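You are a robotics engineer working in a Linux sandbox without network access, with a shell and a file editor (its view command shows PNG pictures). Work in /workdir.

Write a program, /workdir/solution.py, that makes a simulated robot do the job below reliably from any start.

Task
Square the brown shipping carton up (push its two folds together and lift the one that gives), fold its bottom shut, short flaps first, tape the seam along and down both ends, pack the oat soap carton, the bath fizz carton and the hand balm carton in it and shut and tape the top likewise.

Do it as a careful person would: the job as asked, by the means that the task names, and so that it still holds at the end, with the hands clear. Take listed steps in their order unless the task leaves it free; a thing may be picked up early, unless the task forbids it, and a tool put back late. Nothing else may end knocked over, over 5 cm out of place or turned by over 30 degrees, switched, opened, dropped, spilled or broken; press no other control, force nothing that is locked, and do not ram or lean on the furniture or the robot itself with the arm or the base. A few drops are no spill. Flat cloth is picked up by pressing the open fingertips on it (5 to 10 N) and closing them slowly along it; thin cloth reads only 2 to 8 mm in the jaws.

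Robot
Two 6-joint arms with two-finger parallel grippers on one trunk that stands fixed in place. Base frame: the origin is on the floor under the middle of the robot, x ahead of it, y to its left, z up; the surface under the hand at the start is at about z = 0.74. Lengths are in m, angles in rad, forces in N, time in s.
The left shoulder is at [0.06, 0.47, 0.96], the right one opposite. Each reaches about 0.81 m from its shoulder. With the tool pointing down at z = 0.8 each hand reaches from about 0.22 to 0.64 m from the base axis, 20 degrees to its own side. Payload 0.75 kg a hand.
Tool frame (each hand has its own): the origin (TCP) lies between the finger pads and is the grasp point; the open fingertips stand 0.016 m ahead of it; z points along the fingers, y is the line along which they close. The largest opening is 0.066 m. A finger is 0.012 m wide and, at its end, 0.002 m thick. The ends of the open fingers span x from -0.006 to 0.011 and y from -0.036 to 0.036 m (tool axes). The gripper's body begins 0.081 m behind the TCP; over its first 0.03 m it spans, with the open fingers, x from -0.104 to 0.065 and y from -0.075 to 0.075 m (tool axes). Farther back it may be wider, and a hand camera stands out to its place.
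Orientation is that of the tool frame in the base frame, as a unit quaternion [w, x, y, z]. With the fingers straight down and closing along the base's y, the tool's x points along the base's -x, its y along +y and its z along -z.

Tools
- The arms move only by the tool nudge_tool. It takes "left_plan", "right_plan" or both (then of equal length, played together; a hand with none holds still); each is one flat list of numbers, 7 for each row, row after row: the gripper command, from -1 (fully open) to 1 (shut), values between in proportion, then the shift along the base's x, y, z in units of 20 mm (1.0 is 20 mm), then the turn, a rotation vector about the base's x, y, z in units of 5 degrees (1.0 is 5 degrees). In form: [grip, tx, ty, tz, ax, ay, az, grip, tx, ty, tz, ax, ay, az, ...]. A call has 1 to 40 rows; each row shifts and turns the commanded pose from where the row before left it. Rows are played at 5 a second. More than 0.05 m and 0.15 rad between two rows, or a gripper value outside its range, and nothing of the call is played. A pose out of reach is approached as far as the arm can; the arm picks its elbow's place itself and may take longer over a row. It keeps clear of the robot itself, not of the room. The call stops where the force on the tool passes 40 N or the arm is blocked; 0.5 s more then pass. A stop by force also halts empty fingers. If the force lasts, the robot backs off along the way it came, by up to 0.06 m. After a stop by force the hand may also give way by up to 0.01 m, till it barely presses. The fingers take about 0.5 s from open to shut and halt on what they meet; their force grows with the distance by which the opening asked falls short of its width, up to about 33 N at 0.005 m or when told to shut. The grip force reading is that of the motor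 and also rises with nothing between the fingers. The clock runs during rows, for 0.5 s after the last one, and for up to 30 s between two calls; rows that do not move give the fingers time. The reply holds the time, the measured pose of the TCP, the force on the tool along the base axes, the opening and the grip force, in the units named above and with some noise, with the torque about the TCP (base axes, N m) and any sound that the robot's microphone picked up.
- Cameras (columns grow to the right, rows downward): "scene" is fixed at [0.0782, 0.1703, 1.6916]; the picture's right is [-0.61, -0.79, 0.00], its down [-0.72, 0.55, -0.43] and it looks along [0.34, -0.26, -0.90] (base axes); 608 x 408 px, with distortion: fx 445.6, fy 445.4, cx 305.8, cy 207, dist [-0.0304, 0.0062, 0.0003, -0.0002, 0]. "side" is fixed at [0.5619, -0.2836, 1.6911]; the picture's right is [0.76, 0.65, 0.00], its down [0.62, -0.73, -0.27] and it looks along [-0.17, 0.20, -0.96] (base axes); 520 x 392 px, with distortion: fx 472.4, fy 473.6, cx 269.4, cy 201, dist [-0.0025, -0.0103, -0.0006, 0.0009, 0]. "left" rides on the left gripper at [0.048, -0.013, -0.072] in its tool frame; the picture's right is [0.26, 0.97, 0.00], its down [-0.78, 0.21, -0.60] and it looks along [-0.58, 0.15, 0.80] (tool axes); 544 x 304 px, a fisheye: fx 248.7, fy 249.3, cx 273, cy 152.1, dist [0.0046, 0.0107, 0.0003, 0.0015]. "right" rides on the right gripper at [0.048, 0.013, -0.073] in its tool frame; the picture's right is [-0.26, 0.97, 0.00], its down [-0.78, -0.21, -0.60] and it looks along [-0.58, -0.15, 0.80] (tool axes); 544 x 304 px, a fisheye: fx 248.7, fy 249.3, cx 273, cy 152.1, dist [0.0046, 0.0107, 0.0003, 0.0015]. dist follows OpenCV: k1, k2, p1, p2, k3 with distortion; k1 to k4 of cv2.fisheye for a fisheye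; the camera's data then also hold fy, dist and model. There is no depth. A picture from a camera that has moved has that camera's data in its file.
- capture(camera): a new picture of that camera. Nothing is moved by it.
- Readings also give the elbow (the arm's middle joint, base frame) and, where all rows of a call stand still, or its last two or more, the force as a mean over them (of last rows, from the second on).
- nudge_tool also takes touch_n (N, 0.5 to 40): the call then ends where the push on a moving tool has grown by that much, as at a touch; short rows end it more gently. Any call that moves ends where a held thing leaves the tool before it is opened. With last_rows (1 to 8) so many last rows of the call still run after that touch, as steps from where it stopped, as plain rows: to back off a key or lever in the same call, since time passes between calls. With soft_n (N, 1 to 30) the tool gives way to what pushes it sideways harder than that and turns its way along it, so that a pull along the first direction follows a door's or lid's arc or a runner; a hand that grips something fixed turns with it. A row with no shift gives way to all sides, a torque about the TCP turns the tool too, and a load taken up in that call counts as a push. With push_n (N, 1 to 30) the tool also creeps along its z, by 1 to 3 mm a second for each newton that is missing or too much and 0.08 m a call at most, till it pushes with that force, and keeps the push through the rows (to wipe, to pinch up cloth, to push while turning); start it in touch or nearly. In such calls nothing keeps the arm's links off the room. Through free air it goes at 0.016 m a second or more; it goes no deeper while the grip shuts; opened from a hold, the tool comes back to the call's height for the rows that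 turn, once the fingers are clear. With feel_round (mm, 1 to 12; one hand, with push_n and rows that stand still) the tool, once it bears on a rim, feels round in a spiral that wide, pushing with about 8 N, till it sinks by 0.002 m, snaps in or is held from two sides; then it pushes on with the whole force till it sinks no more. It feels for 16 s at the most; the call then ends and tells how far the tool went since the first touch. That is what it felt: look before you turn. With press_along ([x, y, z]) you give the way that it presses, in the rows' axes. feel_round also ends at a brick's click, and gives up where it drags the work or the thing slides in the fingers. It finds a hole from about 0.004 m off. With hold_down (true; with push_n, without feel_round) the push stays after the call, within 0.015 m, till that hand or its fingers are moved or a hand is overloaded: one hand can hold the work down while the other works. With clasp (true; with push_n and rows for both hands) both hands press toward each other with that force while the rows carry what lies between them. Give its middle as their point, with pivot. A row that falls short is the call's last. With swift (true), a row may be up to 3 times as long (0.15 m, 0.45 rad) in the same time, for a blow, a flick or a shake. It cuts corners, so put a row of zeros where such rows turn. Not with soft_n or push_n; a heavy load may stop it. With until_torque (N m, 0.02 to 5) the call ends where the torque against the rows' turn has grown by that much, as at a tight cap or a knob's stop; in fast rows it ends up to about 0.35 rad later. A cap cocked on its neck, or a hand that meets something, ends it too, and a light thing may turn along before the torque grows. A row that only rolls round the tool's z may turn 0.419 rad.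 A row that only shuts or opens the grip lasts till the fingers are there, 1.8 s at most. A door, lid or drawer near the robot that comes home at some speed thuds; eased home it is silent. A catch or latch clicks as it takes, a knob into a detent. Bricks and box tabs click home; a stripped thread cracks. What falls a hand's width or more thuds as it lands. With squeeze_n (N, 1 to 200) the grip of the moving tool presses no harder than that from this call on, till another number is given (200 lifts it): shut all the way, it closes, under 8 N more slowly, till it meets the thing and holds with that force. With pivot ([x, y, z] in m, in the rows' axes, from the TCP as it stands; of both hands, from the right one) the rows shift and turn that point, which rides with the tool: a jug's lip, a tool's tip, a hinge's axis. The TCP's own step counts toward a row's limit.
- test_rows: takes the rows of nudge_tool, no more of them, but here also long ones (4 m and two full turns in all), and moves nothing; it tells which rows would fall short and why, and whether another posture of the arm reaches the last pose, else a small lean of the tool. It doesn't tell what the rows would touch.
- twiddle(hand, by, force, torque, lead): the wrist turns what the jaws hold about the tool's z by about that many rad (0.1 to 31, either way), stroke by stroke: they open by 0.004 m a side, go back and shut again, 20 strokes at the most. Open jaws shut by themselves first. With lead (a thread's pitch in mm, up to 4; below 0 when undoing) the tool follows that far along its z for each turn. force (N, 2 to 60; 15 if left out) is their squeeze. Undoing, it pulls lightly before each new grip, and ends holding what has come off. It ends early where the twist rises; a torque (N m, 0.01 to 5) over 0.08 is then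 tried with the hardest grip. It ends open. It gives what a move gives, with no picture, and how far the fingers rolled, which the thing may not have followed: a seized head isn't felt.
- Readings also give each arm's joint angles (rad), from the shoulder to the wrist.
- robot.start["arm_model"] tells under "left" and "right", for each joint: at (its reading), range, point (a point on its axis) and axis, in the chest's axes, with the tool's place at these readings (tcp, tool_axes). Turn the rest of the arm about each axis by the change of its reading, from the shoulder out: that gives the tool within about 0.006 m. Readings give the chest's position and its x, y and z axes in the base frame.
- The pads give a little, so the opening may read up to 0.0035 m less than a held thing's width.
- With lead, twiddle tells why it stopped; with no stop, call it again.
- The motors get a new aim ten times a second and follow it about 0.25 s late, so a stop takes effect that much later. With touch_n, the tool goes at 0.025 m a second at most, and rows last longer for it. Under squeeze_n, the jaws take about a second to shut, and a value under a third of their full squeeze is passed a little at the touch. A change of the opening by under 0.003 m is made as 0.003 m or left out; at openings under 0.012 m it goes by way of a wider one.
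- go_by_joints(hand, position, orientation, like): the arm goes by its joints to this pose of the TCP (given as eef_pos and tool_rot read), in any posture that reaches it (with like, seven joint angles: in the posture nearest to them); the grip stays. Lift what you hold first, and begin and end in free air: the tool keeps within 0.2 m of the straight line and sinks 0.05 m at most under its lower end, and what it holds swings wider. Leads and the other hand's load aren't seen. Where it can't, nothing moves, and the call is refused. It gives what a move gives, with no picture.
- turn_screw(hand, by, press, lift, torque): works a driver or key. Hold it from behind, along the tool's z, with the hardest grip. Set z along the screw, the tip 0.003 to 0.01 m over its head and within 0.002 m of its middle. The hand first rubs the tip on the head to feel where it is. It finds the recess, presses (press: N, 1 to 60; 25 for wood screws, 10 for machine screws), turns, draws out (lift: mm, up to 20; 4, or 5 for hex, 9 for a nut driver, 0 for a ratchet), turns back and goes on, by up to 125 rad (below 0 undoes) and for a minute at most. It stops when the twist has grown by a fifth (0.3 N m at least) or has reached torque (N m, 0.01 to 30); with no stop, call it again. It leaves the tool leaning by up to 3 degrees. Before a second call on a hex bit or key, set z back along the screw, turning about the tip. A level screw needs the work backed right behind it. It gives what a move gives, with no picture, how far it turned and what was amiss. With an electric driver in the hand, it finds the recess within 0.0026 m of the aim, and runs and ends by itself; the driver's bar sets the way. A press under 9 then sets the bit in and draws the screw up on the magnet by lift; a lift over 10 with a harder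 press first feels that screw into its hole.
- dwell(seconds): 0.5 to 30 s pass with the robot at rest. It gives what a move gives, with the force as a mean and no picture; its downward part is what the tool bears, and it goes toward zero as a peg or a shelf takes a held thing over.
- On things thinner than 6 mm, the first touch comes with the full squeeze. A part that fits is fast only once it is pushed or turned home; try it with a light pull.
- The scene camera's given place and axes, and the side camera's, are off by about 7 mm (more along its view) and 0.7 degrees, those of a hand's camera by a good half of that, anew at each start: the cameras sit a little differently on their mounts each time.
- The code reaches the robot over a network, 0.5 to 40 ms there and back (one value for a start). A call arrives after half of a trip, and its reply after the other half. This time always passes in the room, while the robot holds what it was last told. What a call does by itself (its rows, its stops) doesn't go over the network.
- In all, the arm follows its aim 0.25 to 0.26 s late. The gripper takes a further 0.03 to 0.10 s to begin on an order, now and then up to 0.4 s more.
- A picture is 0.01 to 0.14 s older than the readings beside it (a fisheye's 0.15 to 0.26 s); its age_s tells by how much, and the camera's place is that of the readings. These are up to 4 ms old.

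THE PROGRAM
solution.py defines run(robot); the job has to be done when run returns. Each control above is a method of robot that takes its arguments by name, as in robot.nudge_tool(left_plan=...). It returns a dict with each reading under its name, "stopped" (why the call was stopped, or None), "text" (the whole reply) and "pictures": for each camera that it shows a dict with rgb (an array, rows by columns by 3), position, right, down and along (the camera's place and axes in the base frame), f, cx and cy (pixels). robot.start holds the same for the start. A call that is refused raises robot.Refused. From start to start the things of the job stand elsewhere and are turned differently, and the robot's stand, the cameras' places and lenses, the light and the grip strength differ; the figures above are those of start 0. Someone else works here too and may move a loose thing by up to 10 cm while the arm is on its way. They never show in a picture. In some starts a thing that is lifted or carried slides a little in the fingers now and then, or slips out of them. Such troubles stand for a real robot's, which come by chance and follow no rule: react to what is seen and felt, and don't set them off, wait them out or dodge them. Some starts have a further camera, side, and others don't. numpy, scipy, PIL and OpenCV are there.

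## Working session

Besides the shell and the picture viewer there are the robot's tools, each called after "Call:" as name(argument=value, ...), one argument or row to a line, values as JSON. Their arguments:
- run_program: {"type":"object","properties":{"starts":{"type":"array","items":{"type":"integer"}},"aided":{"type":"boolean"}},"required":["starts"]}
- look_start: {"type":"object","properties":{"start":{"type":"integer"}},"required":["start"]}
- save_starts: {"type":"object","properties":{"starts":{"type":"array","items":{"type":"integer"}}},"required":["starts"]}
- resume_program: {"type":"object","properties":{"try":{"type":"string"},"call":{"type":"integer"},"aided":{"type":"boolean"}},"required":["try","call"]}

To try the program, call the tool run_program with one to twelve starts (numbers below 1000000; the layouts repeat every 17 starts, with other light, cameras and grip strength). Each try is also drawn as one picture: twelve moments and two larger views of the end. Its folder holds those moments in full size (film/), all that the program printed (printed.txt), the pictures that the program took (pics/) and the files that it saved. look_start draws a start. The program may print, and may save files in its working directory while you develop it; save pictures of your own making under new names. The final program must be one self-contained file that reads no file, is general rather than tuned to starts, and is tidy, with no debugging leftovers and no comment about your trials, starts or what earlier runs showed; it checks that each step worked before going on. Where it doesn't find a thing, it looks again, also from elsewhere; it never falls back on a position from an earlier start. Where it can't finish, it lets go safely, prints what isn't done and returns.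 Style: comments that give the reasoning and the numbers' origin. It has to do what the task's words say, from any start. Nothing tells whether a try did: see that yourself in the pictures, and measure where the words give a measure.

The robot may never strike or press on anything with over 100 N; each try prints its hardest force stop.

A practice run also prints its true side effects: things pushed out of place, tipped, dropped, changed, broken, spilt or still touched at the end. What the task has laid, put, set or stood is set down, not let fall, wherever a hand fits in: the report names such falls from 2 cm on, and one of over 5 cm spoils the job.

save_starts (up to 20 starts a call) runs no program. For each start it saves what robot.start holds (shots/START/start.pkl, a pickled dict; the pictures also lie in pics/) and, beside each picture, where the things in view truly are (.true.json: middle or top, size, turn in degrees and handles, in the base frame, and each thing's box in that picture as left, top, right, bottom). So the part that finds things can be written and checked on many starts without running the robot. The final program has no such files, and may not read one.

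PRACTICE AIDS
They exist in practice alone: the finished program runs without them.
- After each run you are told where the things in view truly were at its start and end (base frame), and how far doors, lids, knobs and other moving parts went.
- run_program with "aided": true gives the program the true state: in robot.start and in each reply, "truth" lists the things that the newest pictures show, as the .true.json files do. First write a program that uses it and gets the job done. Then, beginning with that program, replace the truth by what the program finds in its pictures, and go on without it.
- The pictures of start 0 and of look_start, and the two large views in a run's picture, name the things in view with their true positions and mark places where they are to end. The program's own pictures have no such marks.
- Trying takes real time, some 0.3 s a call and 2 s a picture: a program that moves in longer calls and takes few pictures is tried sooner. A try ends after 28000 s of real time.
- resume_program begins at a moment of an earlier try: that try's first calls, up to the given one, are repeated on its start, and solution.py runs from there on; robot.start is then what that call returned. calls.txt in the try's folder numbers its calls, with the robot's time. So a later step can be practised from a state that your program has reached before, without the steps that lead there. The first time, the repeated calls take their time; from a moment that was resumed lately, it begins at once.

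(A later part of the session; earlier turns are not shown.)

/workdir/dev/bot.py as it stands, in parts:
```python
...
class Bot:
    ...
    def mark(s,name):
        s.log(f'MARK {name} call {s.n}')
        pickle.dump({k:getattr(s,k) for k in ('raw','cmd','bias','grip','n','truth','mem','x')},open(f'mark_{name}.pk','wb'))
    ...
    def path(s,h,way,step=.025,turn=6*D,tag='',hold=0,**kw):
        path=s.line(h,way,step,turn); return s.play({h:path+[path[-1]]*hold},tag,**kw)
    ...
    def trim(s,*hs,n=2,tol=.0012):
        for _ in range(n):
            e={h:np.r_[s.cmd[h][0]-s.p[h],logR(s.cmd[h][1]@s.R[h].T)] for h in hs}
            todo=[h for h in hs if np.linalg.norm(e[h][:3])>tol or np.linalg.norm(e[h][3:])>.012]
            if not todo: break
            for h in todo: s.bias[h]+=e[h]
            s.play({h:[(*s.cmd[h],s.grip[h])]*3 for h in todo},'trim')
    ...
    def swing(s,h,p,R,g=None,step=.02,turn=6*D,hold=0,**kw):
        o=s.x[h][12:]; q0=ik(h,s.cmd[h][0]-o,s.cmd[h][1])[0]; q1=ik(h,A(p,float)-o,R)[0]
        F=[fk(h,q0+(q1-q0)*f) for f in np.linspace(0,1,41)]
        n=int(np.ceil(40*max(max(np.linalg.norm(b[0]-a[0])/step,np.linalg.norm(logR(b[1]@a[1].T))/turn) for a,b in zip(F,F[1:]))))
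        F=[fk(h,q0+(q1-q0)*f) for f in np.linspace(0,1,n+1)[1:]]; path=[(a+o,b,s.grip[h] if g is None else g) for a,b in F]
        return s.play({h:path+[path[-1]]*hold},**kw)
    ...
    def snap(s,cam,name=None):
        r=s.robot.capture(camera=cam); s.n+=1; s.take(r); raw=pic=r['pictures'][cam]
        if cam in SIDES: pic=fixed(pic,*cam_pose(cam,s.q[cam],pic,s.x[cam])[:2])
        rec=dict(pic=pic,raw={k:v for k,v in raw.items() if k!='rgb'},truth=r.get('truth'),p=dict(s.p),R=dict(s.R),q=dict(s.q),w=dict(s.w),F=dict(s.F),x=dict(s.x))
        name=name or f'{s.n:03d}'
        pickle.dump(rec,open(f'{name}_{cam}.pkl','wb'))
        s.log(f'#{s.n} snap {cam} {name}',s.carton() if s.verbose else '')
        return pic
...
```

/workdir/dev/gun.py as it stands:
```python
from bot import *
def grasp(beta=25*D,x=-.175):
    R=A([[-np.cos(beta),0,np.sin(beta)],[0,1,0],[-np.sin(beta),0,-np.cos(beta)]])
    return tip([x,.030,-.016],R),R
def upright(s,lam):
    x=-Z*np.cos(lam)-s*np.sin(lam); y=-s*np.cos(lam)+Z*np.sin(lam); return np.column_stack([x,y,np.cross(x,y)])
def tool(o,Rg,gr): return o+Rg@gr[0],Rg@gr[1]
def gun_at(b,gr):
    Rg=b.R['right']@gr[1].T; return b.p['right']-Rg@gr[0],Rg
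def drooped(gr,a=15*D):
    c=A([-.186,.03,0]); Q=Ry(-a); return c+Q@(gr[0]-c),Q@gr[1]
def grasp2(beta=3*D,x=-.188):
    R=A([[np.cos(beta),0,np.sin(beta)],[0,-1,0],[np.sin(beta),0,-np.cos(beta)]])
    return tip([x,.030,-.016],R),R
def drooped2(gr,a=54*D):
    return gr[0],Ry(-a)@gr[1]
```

```bash
cd /workdir; ls runs/025_start8 runs/027_start8; cat runs/025_start8/log.txt | tail -40; cat lg st fm mont.py; cat dev/cal.py; cat dev/vis.py
```

```text
runs/025_start8:
calls.txt
e_scene.pkl
e_side.pkl
film
film.png
log.txt
mark_held.pk
mark_up.pk
pics
printed.txt
solution.py
t_side.pkl
u_side.pkl
v_side.pkl
w_side.pkl

runs/027_start8:
a_left.pkl
a_side.pkl
b_left.pkl
b_scene.pkl
c_left.pkl
c_scene.pkl
calls.txt
d_scene.pkl
d_side.pkl
e_scene.pkl
e_side.pkl
film
film.png
log.txt
mark_free.pk
pics
printed.txt
solution.py
frame [ 0.3457 -0.136   0.917 ] -31.0
#158 press t202 r[0.351 -0.178 0.933] e[-10 10 10][1 -0 2] F[-8 -1 11] w66 
#159 snap side t C[0.312, -0.209, 0.866] y-31 t90 bB90 bT1 bW88 fB90 fT0 lB90 lT0 lW92 rB92 rT-0 rW92
#160 turn t205 l[0.336 -0.099 0.936] e[9 -4 2][-3 -1 0] F[4 -7 8] w0 
#161 snap side u C[0.313, -0.206, 0.866] y-31 t90 bB90 bT3 bW88 fB90 fT-2 lB90 lT0 lW92 rB92 rT-0 rW92
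#162 spread t207 l[0.321 -0.104 0.936] e[14 3 0][-3 -1 1] F[1 2 6] w40 
#163  t208 l[0.313 -0.107 0.937] e[6 -0 1][-3 -1 0] F[0 1 5] w66 
#164 snap side u C[0.314, -0.207, 0.866] y-31 t90 bB89 bT2 bW88 fB90 fT-1 lB90 lT0 lW92 rB92 rT-0 rW92
#165 hold t210 l[0.314 -0.109 0.936] e[6 -2 9][-3 -1 0] F[-1 3 10] w66 
#166 snap side v C[0.314, -0.208, 0.866] y-31 t90 bB90 bT2 bW88 fB90 fT-0 lB90 lT0 lW92 rB92 rT-0 rW92
#167 leave t213 r[0.342 -0.258 1.028] e[1 2 -4][-0 1 -0] F[0 0 -2] w66 
#168 snap side w C[0.313, -0.21, 0.866] y-31 t90 bB90 bT0 bW88 fB90 fT1 lB90 lT0 lW92 rB92 rT-0 rW92
MARK held call 168
#169 aside t214 r[0.289 -0.353 1.042] e[5 3 5][0 0 0] F[2 1 1] w66 
#170 togun t220 r[0.396 -0.552 0.929] e[-2 6 4][2 -1 -0] F[-2 1 1] w50 
#171  t222 r[0.427 -0.543 0.819] e[2 2 8][2 -2 -1] F[-0 0 1] w50 
#172 trim t223 r[0.423 -0.544 0.811] e[-2 1 -1][0 -0 0] F[-1 -0 1] w50 
#173 trim t224 r[0.423 -0.544 0.810] e[-1 1 -1][-0 0 0] F[-2 1 1] w50 
#174  t226 r[0.442 -0.536 0.765] e[-2 0 -2][0 0 0] F[-1 0 1] w50 
#175 trim t227 r[0.443 -0.536 0.765] e[-0 -0 -1][-0 0 0] F[-2 0 1] w50 
#176 trim t228 r[0.444 -0.535 0.765] e[-0 0 -1][0 0 0] F[-1 0 0] w50 
#177 grip t230 r[0.444 -0.535 0.765] e[1 1 -1][-0 0 0] F[-1 0 0] w22 
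#178  t233 r[0.440 -0.534 0.834] e[-4 2 -12][0 2 0] F[0 0 -6] w22 
#179  t235 r[0.443 -0.536 0.904] e[-1 0 -13][0 2 -0] F[-0 0 -7] w22 
#180 upright t244 r[0.520 -0.241 1.058] e[3 -2 -10][-2 3 1] F[-4 -1 -5] w22 
#181 upright t245 r[0.520 -0.241 1.058] e[3 -2 -10][-2 3 1] F[-3 -1 -5] w22 
#182 trim t246 r[0.524 -0.238 1.059] e[7 1 -9][-0 1 -0] F[4 1 -4] w22 
#183 trim t247 r[0.518 -0.239 1.069] e[1 -0 0][0 -0 -0] F[4 1 -3] w22 
#184 snap side e C[0.313, -0.21, 0.866] y-31 t90 bB90 bT-0 bW88 fB90 fT1 lB90 lT0 lW92 rB92 rW92 gun[0.526, -0.251, 1.025] y-122 t89
#185 snap scene e C[0.313, -0.21, 0.866] y-31 t90 bB90 bT-0 bW88 fB90 fT1 lB90 lT0 lW92 rB92 rW92 gun[0.526, -0.251, 1.025] y-122 t89
{'name': 'red tape gun', 'centre': [0.526, -0.251, 1.025], 'size': [0.307, 0.125, 0.058], 'yaw': -122.0, 'tilt': 89, 'foot_top_z': [0.871, 1.179], 'handles': [[0.512, -0.24, 1.119]]}
MARK up call 185
#!/bin/bash
d=$(ls -d /workdir/runs/* | sort | tail -1); cut -c1-${W:-200} $d/log.txt | ${1:-cat}
#!/bin/bash
# compact log: drop the gun state
W=${W:-170} /workdir/lg | sed 's/ gun\[.*//' | grep -v ' trim '
#!/usr/bin/env python3
# last film frames + chosen pictures -> v/m.png ; usage: fm nfilm 'pat' [scale]
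import cv2,glob,sys; sys.path.insert(0,'/workdir/dev'); from edge import sheet
d=sorted(glob.glob('/workdir/runs/*'))[-1]; f=sorted(glob.glob(d+'/film/*'))
ims=[cv2.imread(f[int(i)]) for i in sys.argv[1].split(',') if i]
if len(sys.argv)>2:
    s=sorted(glob.glob(d+'/pics/'+sys.argv[2]+'.png')); k=sys.argv[3].split(',') if len(sys.argv)>3 else range(len(s))
    ims+=[cv2.imread(s[int(i)]) for i in k]
sheet(ims,2 if len(ims)<5 else 3)
import sys,glob,pickle,cv2,numpy as np,os
# usage: mont.py run pattern [cols] [scale] ; run = number or 'last'
def rundir(r):
    if r=='last': return sorted(glob.glob('/workdir/runs/*'),key=lambda d:int(os.path.basename(d).split('_')[0]))[-1]
    return glob.glob(f'/workdir/runs/{int(r):03d}_*')[0]
if __name__=='__main__':
    d=rundir(sys.argv[1]); fs=[]
    for pat in sys.argv[2].split(','): fs+=sorted(glob.glob(f'{d}/{pat}.pkl'),key=os.path.getmtime)
    cols=int(sys.argv[3]) if len(sys.argv)>3 else 3; sc=float(sys.argv[4]) if len(sys.argv)>4 else 1
    crop=[int(x) for x in sys.argv[5].split(',')] if len(sys.argv)>5 else None
    ims=[]
    for f in fs:
        im=pickle.load(open(f,'rb'))['pic']['rgb'][...,::-1]
        if crop: im=im[crop[1]:crop[3],crop[0]:crop[2]]
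        im=cv2.resize(im,None,fx=sc,fy=sc,interpolation=cv2.INTER_CUBIC if sc>1 else cv2.INTER_AREA)
        cv2.putText(im,os.path.basename(f)[:-4],(4,16),0,.5,(0,255,255),1); ims.append(im)
    H=max(i.shape[0] for i in ims);W=max(i.shape[1] for i in ims)
    ims=[cv2.copyMakeBorder(i,0,H-i.shape[0],0,W-i.shape[1],0) for i in ims]
    while len(ims)%cols: ims.append(np.zeros_like(ims[0]))
    cv2.imwrite('/workdir/v/m.png',np.vstack([np.hstack(ims[i:i+cols]) for i in range(0,len(ims),cols)]))
from kin import *
import cv2, scipy.sparse as sp
SIDES=('left','right')
MOUNT={'left':(A([.0478,-.0127,-.0732]),rv([-.543,-.418,1.264])),'right':(A([.0484,.0130,-.0725]),rv([-.447,-.583,1.760]))}
def skew(v):
    S=np.zeros(v.shape[:-1]+(3,3)); S[...,0,1]=-v[...,2];S[...,0,2]=v[...,1];S[...,1,0]=v[...,2];S[...,1,2]=-v[...,0];S[...,2,0]=-v[...,1];S[...,2,1]=v[...,0]; return S
def true_pose(h,q,p,R,off):
    p0,R0=fk(h,q); p1,R1=fk(h,q+off); return p+p1-p0,R1@R0.T@R
def cam_pose(h,q,pic,x):
    """true camera place and axes; x = 6 joint offsets, mount shift, mount turn"""
    M=np.column_stack([pic['right'],pic['down'],pic['along']]); u,_,v=np.linalg.svd(M); M=u@v
    R=M@MOUNT[h][1].T; p=pic['position']-R@MOUNT[h][0]
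    p,R=true_pose(h,q,p,R,x[:6]); p=p+x[12:15]
    return p+R@(MOUNT[h][0]+x[6:9]),R@rv(x[9:12])@MOUNT[h][1],p,R
def fixed(pic,c,M):
    return dict(pic,position=c,right=M[:,0],down=M[:,1],along=M[:,2])
def features(views):
    sift=cv2.SIFT_create(contrastThreshold=.015,enable_precise_upscale=True)
    for h in SIDES:
        own=[v for v in views if v['cam']==h]
        if not own: continue
        lit=np.percentile([v['pic']['rgb'].max(-1) for v in own],80,axis=0)>95
        mask=cv2.erode(lit.astype(np.uint8),np.ones((9,9),np.uint8))
        for v in own:
            k,d=sift.detectAndCompute(cv2.cvtColor(v['pic']['rgb'],cv2.COLOR_RGB2GRAY),mask)
            v['d']=np.sqrt(d/d.sum(1,keepdims=True))
            v['b']=rays(fixed(v['pic'],np.zeros(3),np.eye(3)),A([p.pt for p in k]))
def match(a,b,gate,ratio):
    da,db=a['b']@a['Rc'].T,b['b']@b['Rc'].T; t=unit(b['c']-a['c'])
    na=np.cross(t,da); na/=np.linalg.norm(na,axis=1,keepdims=True)
    ok=(np.abs(na@db.T)<gate)&(np.cross(na,t)@db.T>0)&((da@t)[:,None]>(db@t)[None]-gate)
    Dm=np.sqrt(np.maximum(2-2*np.where(ok,a['d']@b['d'].T,0),0))
    o=np.argpartition(Dm,1,axis=1)[:,:2]; r=np.arange(len(o)); d1,d2=Dm[r,o[:,0]],Dm[r,o[:,1]]
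    g=(d1<ratio*d2)&(d1<.42)&(Dm.argmin(0)[o[:,0]]==r)
    return r[g],o[g,0]
def calibrate(views,x0=None,verbose=False):
    features(views)
    x=np.zeros(30) if x0 is None else x0.copy()
    prior=np.tile(np.r_[[1.2*D]*3,[3*D]*3,[.002,.002,.003],[.3*D]*3,[.004]*3],2)
    sl={'left':slice(0,15),'right':slice(15,30)}
    def place():
        for v in views:
            h=v['cam']; v['c'],v['Rc'],p,R=cam_pose(h,v['q'][h],v['pic'],x[sl[h]])
            J=jac(h,v['q'][h]+x[sl[h]][:6]); J[:3]+=np.cross(J[3:].T,v['c']-p).T
            G=np.zeros((6,30)); G[:,sl[h]]=np.hstack([J,np.kron(np.eye(2),R),np.eye(6,3)]); v['G']=G
    for gate,ratio,scales in ((.2,.72,[.06,.04,.03,.02,.012,.008,.005,.004]),(.02,.75,[.008,.005,.003,.003]),(.008,.8,[.003,.002,.002,.002])):
        place(); I=[];Jx=[];Ba=[];Bb=[]
        for i,a in enumerate(views):
            for j,b in enumerate(views[:i]):
                if np.linalg.norm(a['c']-b['c'])<.03: continue
                ia,ib=match(a,b,gate,ratio)
                if len(ia)>=5: I+=[i]*len(ia); Jx+=[j]*len(ia); Ba.append(a['b'][ia]); Bb.append(b['b'][ib])
        I,Jx,Ba,Bb=A(I),A(Jx),np.vstack(Ba),np.vstack(Bb)
        for sc in scales:
            place(); C=A([v['c'] for v in views]); Rc=A([v['Rc'] for v in views]); G=A([v['G'] for v in views])
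            a=np.einsum('nij,nj->ni',Rc[I],Ba); b=np.einsum('nij,nj->ni',Rc[Jx],Bb); t=C[Jx]-C[I]
            ta,tb=np.cross(t,a),np.cross(t,b); n=np.sqrt((ta**2).sum(1)+(tb**2).sum(1)); ab=np.cross(a,b)
            e=(t*ab).sum(1)/n
            dn_t=(np.cross(a,ta)+np.cross(b,tb))/n[:,None]; dn_a=np.cross(a,np.cross(ta,t))/n[:,None]; dn_b=np.cross(b,np.cross(tb,t))/n[:,None]
            de_t=(ab-e[:,None]*dn_t)/n[:,None]; de_a=(np.cross(a,-tb)-e[:,None]*dn_a)/n[:,None]; de_b=(np.cross(b,ta)-e[:,None]*dn_b)/n[:,None]
            Jm=np.einsum('ni,nij->nj',np.hstack([-de_t,de_a]),G[I])+np.einsum('ni,nij->nj',np.hstack([de_t,de_b]),G[Jx])
            w=1/(1+(e/sc)**2)**2/(3*sc)**2
            H=Jm.T@(Jm*w[:,None])+np.diag(prior**-2)
            x-=np.linalg.solve(H,Jm.T@(w*e)+x/prior**2)
        if verbose: print(len(e),np.median(np.abs(e)),(np.abs(e)<.003).mean())
    return x,np.linalg.inv(H),(np.abs(e)<.003).sum()
def show(x):
    for y in (x[:15],x[15:]): print(' off',(y[:6]/D).round(2),'mount',(y[6:9]*1e3).round(1),(y[9:12]/D).round(2),'base',(y[12:]*1e3).round(1))
from edge import *
import pickle,glob,os
def rundir(r):
    if r=='last': return sorted(glob.glob('/workdir/runs/*'))[-1]
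    return glob.glob(f'/workdir/runs/{int(r):03d}_*')[0]
def rec(r,name): return pickle.load(open(f'{rundir(r)}/{name}.pkl','rb'))
def plane(pic,o,ea,eb,ra,rb,px=.0006,grid=.02,gain=1):
    """picture on the plane o+a*ea+b*eb; a to the right, b up"""
    a=np.arange(ra[0],ra[1],px); b=np.arange(rb[1],rb[0],-px)
    P=o+a[None,:,None]*ea+b[:,None,None]*eb; uv=project(pic,P).astype(np.float32)
    im=cv2.remap(pic['rgb'][...,::-1].copy(),uv[...,0],uv[...,1],cv2.INTER_CUBIC)
    if gain!=1: im=(255*(im/255.)**(1/gain)).astype(np.uint8)
    for g in np.arange(np.ceil(ra[0]/grid),ra[1]/grid)*grid:
        x=int(round((g-ra[0])/px)); cv2.putText(im,f'{g*1e3:.0f}',(x-10,12),0,.35,(0,255,255),1)
        for k in np.arange(np.ceil(rb[0]/grid),rb[1]/grid)*grid: cv2.drawMarker(im,(x,int(round((rb[1]-k)/px))),(0,255,0),0,4)
    for k in np.arange(np.ceil(rb[0]/grid),rb[1]/grid)*grid: cv2.putText(im,f'{k*1e3:.0f}',(0,int((rb[1]-k)/px)+4),0,.35,(0,255,255),1)
    return im
```

```bash
cd /workdir; cat runs/025_start8/solution.py; echo ------; cat runs/027_start8/solution.py; cat runs/027_start8/log.txt | cut -c1-220
```

```text
import sys; sys.path.insert(0,'/workdir/dev')
from col import *
MARK='/workdir/runs/024_start8/mark_folded.pk'
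def frame(b,z):
    t=b.truth['C']; yaw=t['yaw']*D; o=A([*t['centre'][:2],z])+Rz(yaw)@A([0,.077,0])
    b.mem.update(o=o,yaw=yaw); b.log('frame',o,yaw/D); Rc=Rz(yaw)
    return yaw,Rc,lambda u,v,z:o+Rc@A([u,v,z])
def run(robot):
    b=Bot(robot,None,MARK)
    yaw,Rc,P=frame(b,.917); b.mem['obs']={}
    RR=b.cmd['right'][1]; RL=tilt(yaw-35*D,35*D)
    b.bias['right'][:3]=0; b.bias['left'][:2]=0
    b.go('right',tip(P(.04,-.03,-.008),RR),step=.004,hold=2,tag='press'); b.snap('side','t')
    b.go('left',tip(P(-.03,.02,.004),RL),RL,step=.004,turn=3*D,hold=1,tag='turn'); b.snap('side','u')
    b.go('left',tip(P(-.04,0,.006),RL),g=G(.04),step=.004,tag='spread'); b.go('left',g=-1,hold=2); b.snap('side','u')
    b.go('left',tip(P(-.04,0,-.003),RL),step=.004,hold=2,tag='hold'); b.snap('side','v')
    b.go('right',tip(P(.06,-.1,.1),RR),step=.012,hold=2,tag='leave'); b.snap('side','w'); b.mark('held')
    gr=grasp(); Rg=Rz(25.5*D); o=A([.464,-.5,.768])+Rz(25*D)@A([.1487,-.0523,0])
    p,R=tool(o,Rg,gr)
    b.go('right',P(.06,-.22,.12),tag='aside'); b.go('right',p-.12*R[:,2]+.05*Z,R,G(.05),tag='togun'); b.go('right',p-.05*R[:,2],hold=2); b.trim('right')
    b.go('right',p,step=.012,hold=2); b.trim('right'); b.go('right',g=1,hold=4,squeeze_n=200,tag='grip')
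    b.go('right',p+.08*Z,step=.008,hold=3); gr=b.mem['gr']=drooped(gr)
    b.go('right',p+A([0,0,.15]),step=.015,hold=1); s=-Rc[:,0]
    b.mem['obs']={'C':[(P(0,0,-.088),Rc,[.228,.158,.18])]}
    b.go('right',*tool(P(.17,0,-.03),upright(s,0),gr),step=.015,turn=4*D,hold=3,tag='upright'); b.trim('right'); b.snap('side','e'); b.snap('scene','e')
    b.log(b.truth['red tape gun']); b.mark('up')
------
import sys; sys.path.insert(0,'/workdir/dev')
from col import *
MARK='/workdir/runs/026_start8/mark_top.pk'
def frame(b,z):
    t=b.truth['C']; yaw=t['yaw']*D; o=A([*t['centre'][:2],z])+Rz(yaw)@A([0,.077,0])
    b.mem.update(o=o,yaw=yaw); b.log('frame',o,yaw/D); Rc=Rz(yaw)
    return yaw,Rc,lambda u,v,z:o+Rc@A([u,v,z])
def run(robot):
    b=Bot(robot,None,MARK); gr=b.mem['gr']
    yaw,Rc,P=frame(b,.917); b.mem['obs']={}; s=-Rc[:,0]; known=set(b.truth)
    def see(n):
        b.snap('scene',n); t=b.truth['red tape gun']; oo,RR=gun_at(b,gr)
        b.log('   nose',(oo-P(0,0,0))@Rc*1e3//1,'err',(A(t['centre'])-(oo+RR@A([-.1487,.0523,0])))@Rc*1e3//1,(A(t['handles'][0])-(oo+RR@A([-.242,.035,0])))@Rc*1e3//1,'F',(b.F['right']@Rc).round(),[b.truth[k] for k in b.truth if k not in known])
    def go(u,z,lam=0,**k): b.go('right',*tool(P(u,0,z),upright(s,lam*D),gr),**{'step':.005,'turn':2*D,'hold':1,**k})
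    RL=b.cmd['left'][1]; pl=b.cmd['left'][0]
    b.snap('side','a'); b.snap('left','a')
    b.go('left',pl+s*.04,step=.005,hold=1); go(.02,.011,5); see('b'); b.snap('left','b')
    b.go('left',pl+s*.10+.08*Z+Rc[:,1]*.08,step=.008,hold=1); see('c'); b.snap('left','c'); b.mark('free')
    go(-.04,.011,5); see('d'); b.snap('side','d')
    go(-.04,.05,5); see('e'); b.snap('side','e')
frame [ 0.3527 -0.145   0.917 ] -31.0
#203 snap side a C[0.313, -0.211, 0.866] y-31 t90 bB90 bW88 fB90 fT1 lB90 lT0 lW92 rB92 rT-0 rW92 gun[0.428, -0.191, 1.079] y-36 t89
#204 snap left a C[0.313, -0.211, 0.866] y-31 t90 bB90 bW88 fB90 fT1 lB90 lT0 lW92 rB92 rT-0 rW92 gun[0.428, -0.191, 1.079] y-36 t89
#205  t267 l[0.291 -0.090 0.936] e[18 -3 9][-4 -2 1] F[5 -7 10] w66  heard: rip
#206  t269 r[0.385 -0.161 1.119] e[3 1 7][-0 -1 -0] F[2 2 -1] w22 
#207 snap scene b C[0.293, -0.189, 0.866] y-31 t90 bB90 bW88 fB90 fT-0 lB90 lT0 lW92 rB91 rT-0 rW92 gun[0.399, -0.174, 1.077] y-36 t90
   nose [25.  4. 18.] err [ -8.  -4. -12.] [ -8.  -2. -12.] F [ 1.  2. -1.] []
#208 snap left b C[0.293, -0.189, 0.866] y-31 t90 bB90 bW88 fB90 fT-0 lB90 lT0 lW92 rB91 rT-0 rW92 gun[0.399, -0.174, 1.077] y-36 t90
#209  t273 l[0.264 0.009 0.993] e[1 -4 -14][-1 -0 0] F[1 -3 0] w66  heard: rip
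#210 snap scene c C[0.274, -0.163, 0.866] y-32 t90 bB90 bW88 fB90 fT-0 lB90 lT0 lW92 rB91 rT-0 rW92 gun[0.396, -0.172, 1.076] y-35 t90
   nose [21.  4. 18.] err [ -9.  -4. -12.] [ -9.  -2. -12.] F [ 2.  2. -1.] []
#211 snap left c C[0.274, -0.163, 0.866] y-32 t90 bB90 bT2 bW88 fB90 fT-0 lB90 lT0 lW92 rB91 rW92 gun[0.396, -0.172, 1.076] y-35 t90
MARK free call 211
#212  t276 r[0.333 -0.129 1.119] e[2 2 8][-0 -1 -0] F[2 2 -2] w22 
#213 snap scene d C[0.274, -0.163, 0.866] y-32 t90 bB90 bT2 bW88 fB90 fT-0 lB90 lT0 lW92 rB91 rW92 gun[0.347, -0.141, 1.077] y-37 t89
   nose [-36.   3.  18.] err [ -8.  -3. -12.] [ -8.  -2. -12.] F [ 1.  3. -2.] []
#214 snap side d C[0.274, -0.163, 0.866] y-32 t90 bB90 bT2 bW88 fB90 fT-0 lB90 lT0 lW92 rB91 rW92 gun[0.347, -0.141, 1.077] y-37 t89
#215  t279 r[0.330 -0.129 1.152] e[-0 2 1][-1 -1 -0] F[0 -1 -6] w22 
#216 snap scene e C[0.274, -0.163, 0.866] y-32 t90 bB90 bT2 bW88 fB90 fT-0 lB90 lT0 lW92 rB91 rW92 gun[0.344, -0.142, 1.11] y-43 t89
   nose [-38.   0.  50.] err [ -8.  -4. -12.] [ -9.  -3. -12.] F [ 1. -0. -6.] []
#217 snap side e C[0.274, -0.163, 0.866] y-32 t90 bB90 bT2 bW88 fB90 fT-0 lB90 lT0 lW92 rB91 rW92 gun[0.344, -0.142, 1.11] y-43 t89
```

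View /workdir/runs/027_start8/film.png

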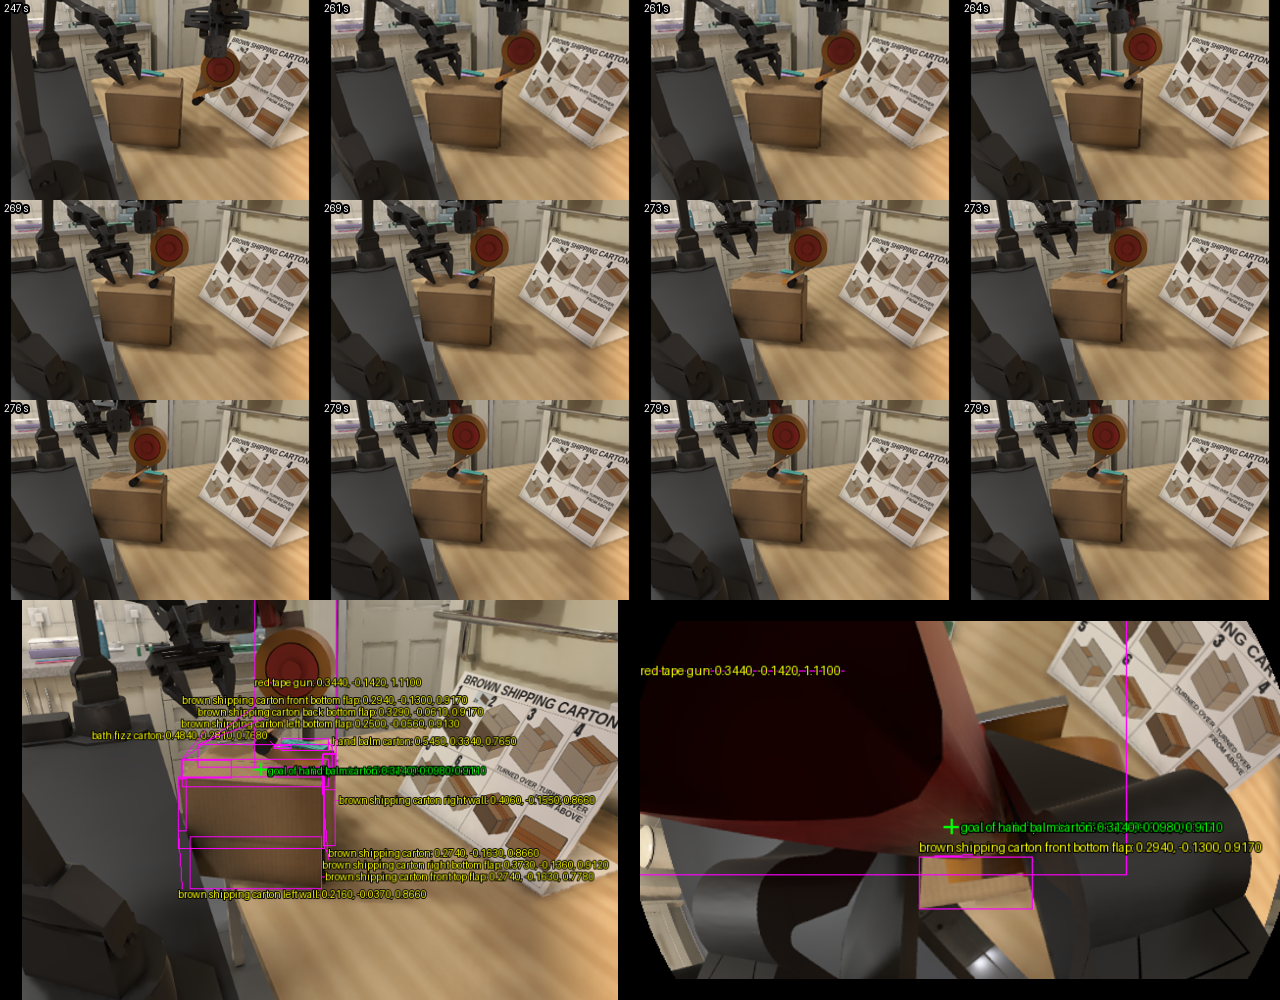

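```bash
cd /workdir; ls v | head -50; ls runs/028_start8/film runs/015_start8; cat runs/028_start8/printed.txt | head -30; cat runs/028_start8/log.txt | cut -c1-200 | tail -60
```

```text
a.png
all_scene0.png
all_scene1.png
all_side0.png
all_side1.png
b.png
m.png
s0_left.png
s0_right.png
s0_scene.png
s0_side.png
runs/015_start8:
a_right.pkl
b_right.pkl
c_right.pkl
calls.txt
d_right.pkl
d_scene.pkl
e_right.pkl
e_scene.pkl
film
film.png
log.txt
mark_grip.pk
mark_up.pk
pics
printed.txt
solution.py

runs/028_start8/film:
00_247s.png
01_254s.png
02_254s.png
03_262s.png
04_268s.png
05_278s.png
06_278s.png
07_285s.png
08_295s.png
09_303s.png
10_303s.png
11_305s.png
frame [ 0.3527 -0.144   0.917 ] -31.0
#194 press0 t255 r[0.483 -0.225 1.050] e[4 -5 2][-1 -2 0] F[2 -1 -5] w22 
F [ 2.8  1.  -5. ] [-1.1  1.2 10.5]
#196  t260 r[0.482 -0.225 1.057] e[3 -6 -7][-1 -2 1] F[3 -1 -7] w22 
#197 off t262 r[0.511 -0.242 1.068] e[-5 -0 5][0 -1 -0] F[-3 -1 -7] w22 
#198 snap scene w0 
   nose [157.  -2. -31.] err [-10.  -7. -11.] [-10.  -4. -12.] F [-2. -2. -7.] []
#199  t263 r[0.500 -0.231 1.046] e[1 -0 -2][-0 0 0] F[4 1 -4] w22 
#200 press1 t265 r[0.479 -0.223 1.050] e[8 -9 2][-1 -2 1] F[7 -2 -4] w22 
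F [ 6.8  2.3 -4.4] [-1.   0.8 10.9]
#201  t266 r[0.477 -0.224 1.057] e[6 -9 -7][-2 -2 1] F[4 -1 -6] w22 
#202 off t268 r[0.512 -0.242 1.068] e[-4 -0 5][0 -1 -0] F[-3 -0 -6] w22 
#203 snap scene w1 
   nose [158.  -2. -31.] err [ -9.  -6. -11.] [-11.  -5. -11.] F [-3. -2. -6.] []
#204  t270 r[0.500 -0.232 1.047] e[1 -1 -2][-0 0 0] F[4 1 -3] w22 
#205 press2 t271 r[0.479 -0.223 1.050] e[8 -9 1][-1 -2 0] F[6 0 -3] w22 
F [ 5.9  3.  -3.9] [-1.2  0.9 10.6]
#207  t276 r[0.477 -0.224 1.057] e[6 -9 -7][-2 -2 1] F[4 -0 -6] w22 
#208 off t278 r[0.511 -0.242 1.067] e[-5 -0 4][0 -1 0] F[-4 -1 -5] w22 
#209 snap scene w2 
   nose [157.  -2. -32.] err [ -9.  -6. -11.] [-11.  -5. -11.] F [-3. -2. -5.] []
#210  t280 r[0.500 -0.232 1.047] e[1 -0 -2][-0 0 0] F[4 0 -4] w22 
#211 press3 t281 r[0.473 -0.222 1.051] e[10 -12 3][-2 -3 1] F[7 -2 -3] w22 
F [ 6.6  2.2 -2.9] [-1.   0.7 10.4]
#212  t283 r[0.470 -0.222 1.057] e[7 -12 -7][-2 -3 1] F[4 -2 -7] w22  heard: rip
#213 off t285 r[0.511 -0.242 1.068] e[-5 -0 5][0 -1 -0] F[-3 -1 -5] w22 
#214 snap scene w3 
   nose [157.  -2. -31.] err [ -8.  -5. -12.] [-11.  -6. -12.] F [-2. -2. -5.] []
#215  t286 r[0.500 -0.231 1.047] e[1 0 -2][-0 0 0] F[4 0 -4] w22 
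#216 press4 t288 r[0.472 -0.221 1.051] e[10 -11 2][-2 -3 1] F[7 -0 -4] w22 
F [ 6.7  2.9 -3.5] [-0.5  0.6 11. ]
#218  t293 r[0.470 -0.222 1.057] e[8 -12 -6][-2 -3 1] F[4 -2 -7] w22 
#219 off t295 r[0.512 -0.242 1.068] e[-4 -0 5][0 -1 -0] F[-4 -2 -5] w22 
#220 snap scene w4 
   nose [158.  -2. -31.] err [ -9.  -4. -12.] [-12.  -6. -12.] F [-2. -3. -5.] []
#221  t297 r[0.500 -0.231 1.046] e[1 0 -2][-0 0 0] F[3 0 -3] w22 
#222 press5 t298 r[0.476 -0.221 1.051] e[8 -8 2][-1 -2 0] F[7 -0 -3] w22  heard: snap
#223  t300 r[0.474 -0.222 1.041] e[5 -8 8][-1 -3 1] F[4 -1 -4] w22 
F [ 4.   0.9 -3.7] [-0.2  0.6 10. ]
#224  t301 r[0.474 -0.222 1.058] e[5 -9 -6][-2 -2 1] F[4 -1 -7] w22 
#225 off t303 r[0.510 -0.242 1.069] e[-6 -1 6][0 -1 -0] F[-3 -1 -5] w22 
#226 snap scene w5 
   nose [156.  -3. -30.] err [ -9.  -5. -12.] [-12.  -7. -13.] F [-2. -2. -5.] []
#227  t305 r[0.499 -0.231 1.047] e[1 -0 -1][-0 0 -0] F[5 2 -4] w22 
```

```bash
cd /workdir; python3 - <<'E'
import cv2,glob
f=sorted(glob.glob('runs/028_start8/film/*')); print(f)
im=cv2.imread(f[-1]); print(im.shape)
cv2.imwrite('v/m.png',cv2.resize(im,None,fx=2,fy=2,interpolation=cv2.INTER_CUBIC))
E
```

```text
['runs/028_start8/film/00_247s.png', 'runs/028_start8/film/01_254s.png', 'runs/028_start8/film/02_254s.png', 'runs/028_start8/film/03_262s.png', 'runs/028_start8/film/04_268s.png', 'runs/028_start8/film/05_278s.png', 'runs/028_start8/film/06_278s.png', 'runs/028_start8/film/07_285s.png', 'runs/028_start8/film/08_295s.png', 'runs/028_start8/film/09_303s.png', 'runs/028_start8/film/10_303s.png', 'runs/028_start8/film/11_305s.png']
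(400, 640, 3)
```

```bash
cd /workdir; python3 - <<'E'
import cv2,glob,numpy as np
f=sorted(glob.glob('runs/028_start8/film/*'))
a=cv2.imread(f[-1])[60:330,280:640]
b=cv2.imread(f[7])[60:330,280:640]
cv2.imwrite('v/m.png',cv2.resize(np.hstack([a,b]),None,fx=2.2,fy=2.2,interpolation=cv2.INTER_CUBIC))
E
```

```text
(no output)
```

View /workdir/v/m.png

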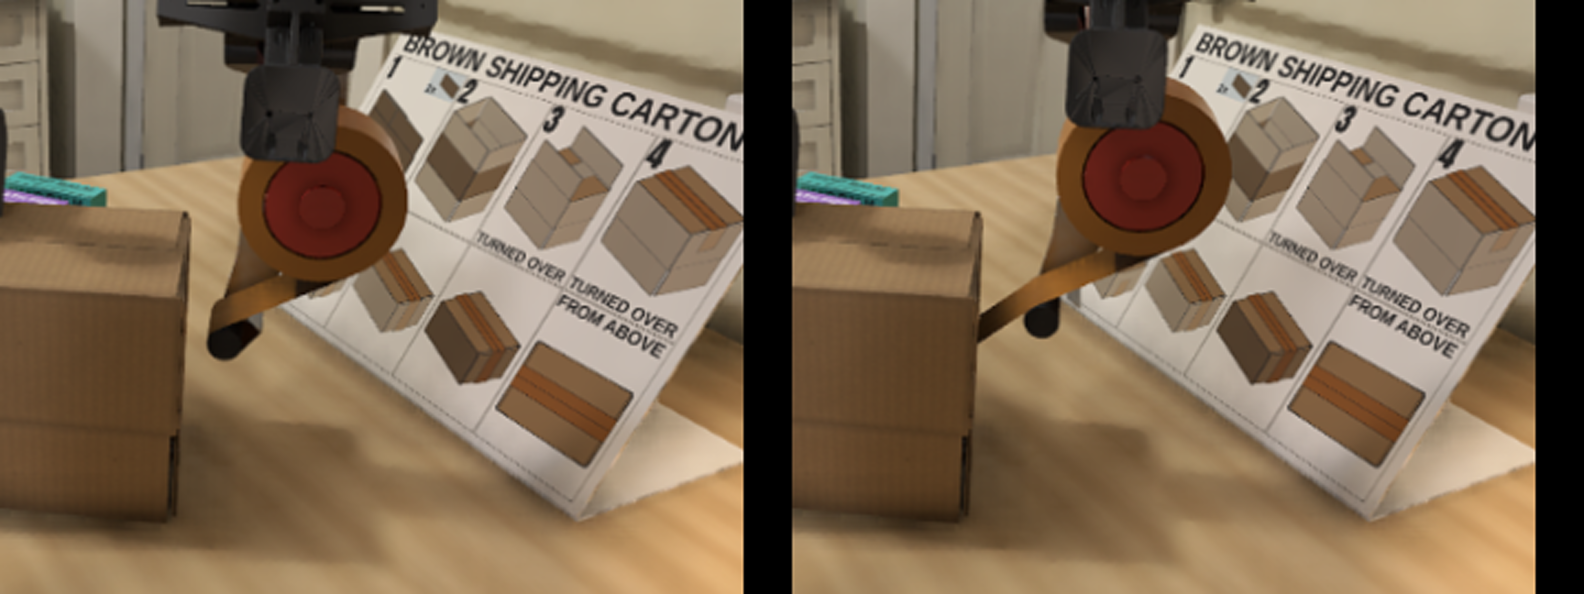

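```bash
cd /workdir; cat > solution.py <<'E'
import sys; sys.path.insert(0,'/workdir/dev')
from col import *
MARK='/workdir/runs/025_start8/mark_held.pk'
def frame(b,z):
    t=b.truth['C']; yaw=t['yaw']*D; o=A([*t['centre'][:2],z])+Rz(yaw)@A([0,.077,0])
    b.mem.update(o=o,yaw=yaw); b.log('frame',o,yaw/D); Rc=Rz(yaw)
    return yaw,Rc,lambda u,v,z:o+Rc@A([u,v,z])
def run(robot):
    b=Bot(robot,None,MARK); b.verbose=False
    yaw,Rc,P=frame(b,.917); b.mem['obs']={}; s=-Rc[:,0]
    def see(n,cams=('scene',)):
        for c in cams: b.snap(c,n)
        t=b.truth['red tape gun']; p,R=b.p['right'],b.R['right']
        c,h=(A(t['centre'])-p)@R,(A(t['handles'][0])-p)@R
        b.log('   gun in tool',c*1e3//1,h*1e3//1,'ang',np.arctan2((c-h)[2],(c-h)[0])//D,t['tilt'],t['yaw'])
    gr=grasp2(); Rg=Rz(25.5*D); o=A([.464,-.5,.768])+Rz(25*D)@A([.1487,-.0523,0])
    p,R=tool(o,Rg,gr)
    b.go('right',P(.06,-.22,.12),tag='aside'); b.swing('right',p-.05*R[:,2]+.1*Z,R,G(.05),tag='togun'); b.go('right',p-.05*R[:,2],hold=2); b.trim('right')
    b.go('right',p,step=.012,hold=2); b.trim('right'); b.go('right',g=1,hold=4,squeeze_n=200,tag='grip'); see('a',('right','scene')); b.mark('grip')
    for k,a in enumerate((20,40,54)):
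        b.go('right',p+Rg@A([.188*(1-np.cos(a*D)),0,.188*np.sin(a*D)+.01]),step=.01,hold=1,tag=f'arc{a}'); see(f'b{k}',('right','scene'))
    b.go('right',b.cmd['right'][0]+.06*Z,step=.01,hold=3); see('c',('right','scene'))
    gr=b.mem['gr']=drooped2(gr)
    b.mem['obs']={'C':[(P(0,0,-.088),Rc,[.228,.158,.18])]}
    b.swing('right',*tool(P(.17,0,-.03),upright(s,0),gr),step=.015,turn=4*D,hold=3,tag='upright'); b.trim('right'); see('e',('right','left','side','scene'))
    b.log(b.truth['red tape gun']); b.mark('up')
E
python3 dev/dry.py 2>&1 | tail -20
```

```text
aside r: reach 253 joint 36 q5 57 dq 6 tab 295 plat 207 hh 88
togun r: reach 201 joint 33 q5 62 dq 3 tab 189 plat 210 hh 183
170 r: reach 210 joint 33 q5 44 dq 4 tab 89 plat 143 hh 338
171 r: reach 229 joint 34 q5 36 dq 2 tab 39 plat 129 hh 336
grip r: reach 230 joint 34 q5 36 dq 0 tab 39 plat 129 hh 336
arc20 r: reach 213 joint 32 q5 38 dq 2 tab 48 plat 132 hh 336
arc40 r: reach 172 joint 29 q5 51 dq 2 tab 121 plat 175 hh 333
arc54 r: reach 134 joint 26 q5 63 dq 2 tab 176 plat 234 hh 328
176 r: reach 110 joint 26 q5 71 dq 2 tab 211 plat 275 hh 326
upright r: reach 92 joint 29 q5 67 dq 4 tab 262 plat 314 C 172 hh 155
```

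Call:
resume_program(
  try="025_start8",
  call=168,
  aided=true,
)

```text
start 8: the program ran to its end; ended at 251 s after 30 calls; force stops 0; side effects: carton back bottom is still touched; carton front bottom is still touched; ct gun is still touched; picture: runs/029_start8/film.png
truly, at the start (base frame, m): brown shipping carton middle [0.401, -0.083, 0.742], turned -76.0 degrees; oat soap carton middle [0.41, 0.243, 0.764], turned -52.0 degrees; brown shipping carton inside top [0.358, -0.094, 0.818], turned -76.0 degrees; bath fizz carton middle [0.484, 0.281, 0.768], turned -52.0 degrees; hand balm carton middle [0.545, 0.334, 0.765], turned -52.0 degrees; green work board middle [0.48, 0.284, 0.744], turned -52.0 degrees; brown shipping carton left bottom flap middle [0.31, -0.069, 0.748], turned to 0.0 degrees (shut 90.0, open 0.0); brown shipping carton front bottom flap middle [0.315, -0.104, 0.742], turned to 0.0 degrees (shut 90.0, open 0.0); brown shipping carton left wall middle [0.392, -0.049, 0.748], turned to 2.0 degrees (shut 90.0, open 0.0); brown shipping carton left top flap middle [0.475, -0.028, 0.748], turned to 0.0 degrees (shut 90.0, open 0.0); brown shipping carton back bottom flap middle [0.351, -0.25, 0.751], turned to 0.0 degrees (shut 90.0, open 0.0); brown shipping carton front top flap middle [0.487, -0.062, 0.742], turned to 0.0 degrees (shut 90.0, open 0.0); brown shipping carton back wall middle [0.437, -0.228, 0.751], turned to 178.0 degrees (shut 90.0, open 0.0); brown shipping carton right bottom flap middle [0.363, -0.283, 0.744], turned to -0.0 degrees (shut 90.0, open 0.0); brown shipping carton right wall middle [0.446, -0.263, 0.744], turned to 2.0 degrees (shut 90.0, open 0.0); brown shipping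 carton back top flap middle [0.523, -0.207, 0.751], turned to 0.0 degrees (shut 90.0, open 0.0)
truly, at the end (base frame, m): brown shipping carton middle [0.313, -0.211, 0.866], turned -31.0 degrees; oat soap carton middle [0.41, 0.243, 0.764], turned -52.0 degrees; brown shipping carton inside top [0.352, -0.145, 0.911], turned -31.0 degrees; bath fizz carton middle [0.484, 0.281, 0.768], turned -52.0 degrees; hand balm carton middle [0.545, 0.334, 0.765], turned -52.0 degrees; brown shipping carton left bottom flap middle [0.287, -0.104, 0.913], turned to 90.3 degrees (shut 90.0, open 0.0); brown shipping carton back bottom flap middle [0.367, -0.108, 0.917], turned to 90.3 degrees (shut 90.0, open 0.0); brown shipping carton front bottom flap middle [0.333, -0.178, 0.917], turned to 90.3 degrees (shut 90.0, open 0.0); red tape gun middle [0.529, -0.264, 1.025], turned -116.0 degrees; brown shipping carton left wall middle [0.254, -0.085, 0.866], turned to 92.4 degrees (shut 90.0, open 0.0); brown shipping carton back wall middle [0.386, -0.076, 0.866], turned to 87.6 degrees (shut 90.0, open 0.0); brown shipping carton right bottom flap middle [0.412, -0.182, 0.912], turned to 91.5 degrees (shut 90.0, open 0.0); brown shipping carton left top flap middle [0.254, -0.085, 0.782], turned to 0.0 degrees (shut 90.0, open 0.0); brown shipping carton right wall middle [0.446, -0.201, 0.866], turned to 92.4 degrees (shut 90.0, open 0.0); brown shipping carton front top flap middle [0.313, -0.21, 0.778], turned to 1.3 degrees (shut 90.0, open 0.0); brown shipping carton right top flap middle [0.445, -0.201, 0.782], turned to -0.0 degrees (shut 90.0, open 0.0)
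truly, parts that move: brown shipping carton left bottom flap turns from 90 (shut) to 0 (open) degrees: 0 at the start, 0 to 90.3 on the way, 90.3 at the end; brown shipping carton front bottom flap turns from 90 (shut) to 0 (open) degrees: 0 at the start, 0 to 90.3 on the way, 90.3 at the end; brown shipping carton left wall turns from 90 (shut) to 0 (open) degrees: 2 at the start, 2 to 92.4 on the way, 92.4 at the end; brown shipping carton left top flap turns from 90 (shut) to 0 (open) degrees: 0 at the start, 0 to 0 on the way, 0 at the end; brown shipping carton back bottom flap turns from 90 (shut) to 0 (open) degrees: 0 at the start, 0 to 90.3 on the way, 90.3 at the end; brown shipping carton front top flap turns from 90 (shut) to 0 (open) degrees: 0 at the start, -1.6 to 1.3 on the way, 1.3 at the end; brown shipping carton back wall turns from 90 (shut) to 0 (open) degrees: 178 at the start, 87.6 to 178 on the way, 87.6 at the end; brown shipping carton right bottom flap turns from 90 (shut) to 0 (open) degrees: -0 at the start, -0 to 91.5 on the way, 91.5 at the end
```

```bash
cd /workdir; ./lg; python3 mont.py last 'a_right,b?_right,c_right,e_*' 3 0.9
```

```text
frame [ 0.3527 -0.144   0.917 ] -31.0
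#169 aside t214 r[0.295 -0.361 1.043] e[4 3 6][0 -0 0] F[2 -1 0] w66 
#170 togun t218 r[0.431 -0.535 0.922] e[-4 5 4][2 1 0] F[-2 0 0] w50 
#171  t220 r[0.437 -0.538 0.827] e[2 2 9][2 0 0] F[1 0 1] w50 
#172 trim t221 r[0.435 -0.540 0.818] e[0 -0 -0][0 -0 -0] F[0 -0 1] w50 
#173  t223 r[0.437 -0.540 0.768] e[-0 -1 -0][0 -0 -0] F[0 -1 1] w50 
#174 trim t224 r[0.436 -0.538 0.767] e[-1 0 -1][0 0 -0] F[-1 0 1] w50 
#175 trim t225 r[0.436 -0.538 0.767] e[-2 1 -1][-0 0 -0] F[-1 0 1] w50 
#176 grip t227 r[0.436 -0.538 0.767] e[-1 1 -1][-0 0 -0] F[-1 0 0] w22 
#177 snap right a 
#178 snap scene a 
   gun in tool [ 41. -22.  -1.] [-53.  -5.  -5.] ang 2.0 0 25.0
MARK grip call 178
#179 arc20 t229 r[0.439 -0.533 0.826] e[-9 1 -16][0 3 0] F[-0 -0 -7] w22 
#180 snap right b0 
#181 snap scene b0 
   gun in tool [ 42. -22.  13.] [-47.  -5. -17.] ang 18.0 18 25.0
#182 arc40 t232 r[0.470 -0.520 0.880] e[-7 -0 -19][0 3 0] F[1 -0 -5] w22 
#183 snap right b1 
#184 snap scene b1 
   gun in tool [ 39. -21.  25.] [-38.  -5. -27.] ang 34.0 33 26.0
#185 arc54 t233 r[0.504 -0.505 0.922] e[-4 0 -8][-0 1 0] F[-4 -0 -3] w22 
#186 snap right b2 
#187 snap scene b2 
   gun in tool [ 39. -21.  27.] [-38.  -5. -28.] ang 35.0 34 25.0
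#188  t236 r[0.505 -0.505 0.968] e[-2 -0 -22][-0 3 0] F[1 0 -6] w22 
#189 snap right c 
#190 snap scene c 
   gun in tool [ 38. -22.  27.] [-38.  -5. -28.] ang 35.0 35 26.0
#191 upright t244 r[0.539 -0.327 1.024] e[5 -9 -23][-2 0 -1] F[2 -1 -5] w22 
#192 upright t248 r[0.526 -0.248 1.048] e[2 -1 -28][-1 1 -0] F[1 0 -5] w22 
#193 trim t250 r[0.526 -0.245 1.075] e[2 2 -1][-0 -0 0] F[0 0 -6] w22 
#194 trim t251 r[0.525 -0.245 1.080] e[1 2 4][0 -0 -0] F[3 1 -4] w22 
#195 snap right e 
#196 snap left e 
#197 snap side e 
#198 snap scene e 
   gun in tool [ 42. -14.  38.] [-16.   3. -35.] ang 51.0 85 -116.0
{'name': 'red tape gun', 'centre': [0.529, -0.264, 1.025], 'size': [0.307, 0.125, 0.058], 'yaw': -116.0, 'tilt': 85, 'foot_top_z': [0.869, 1.181], 'handles': [[0.518, -0.248, 1.118]]}
MARK up call 198
```

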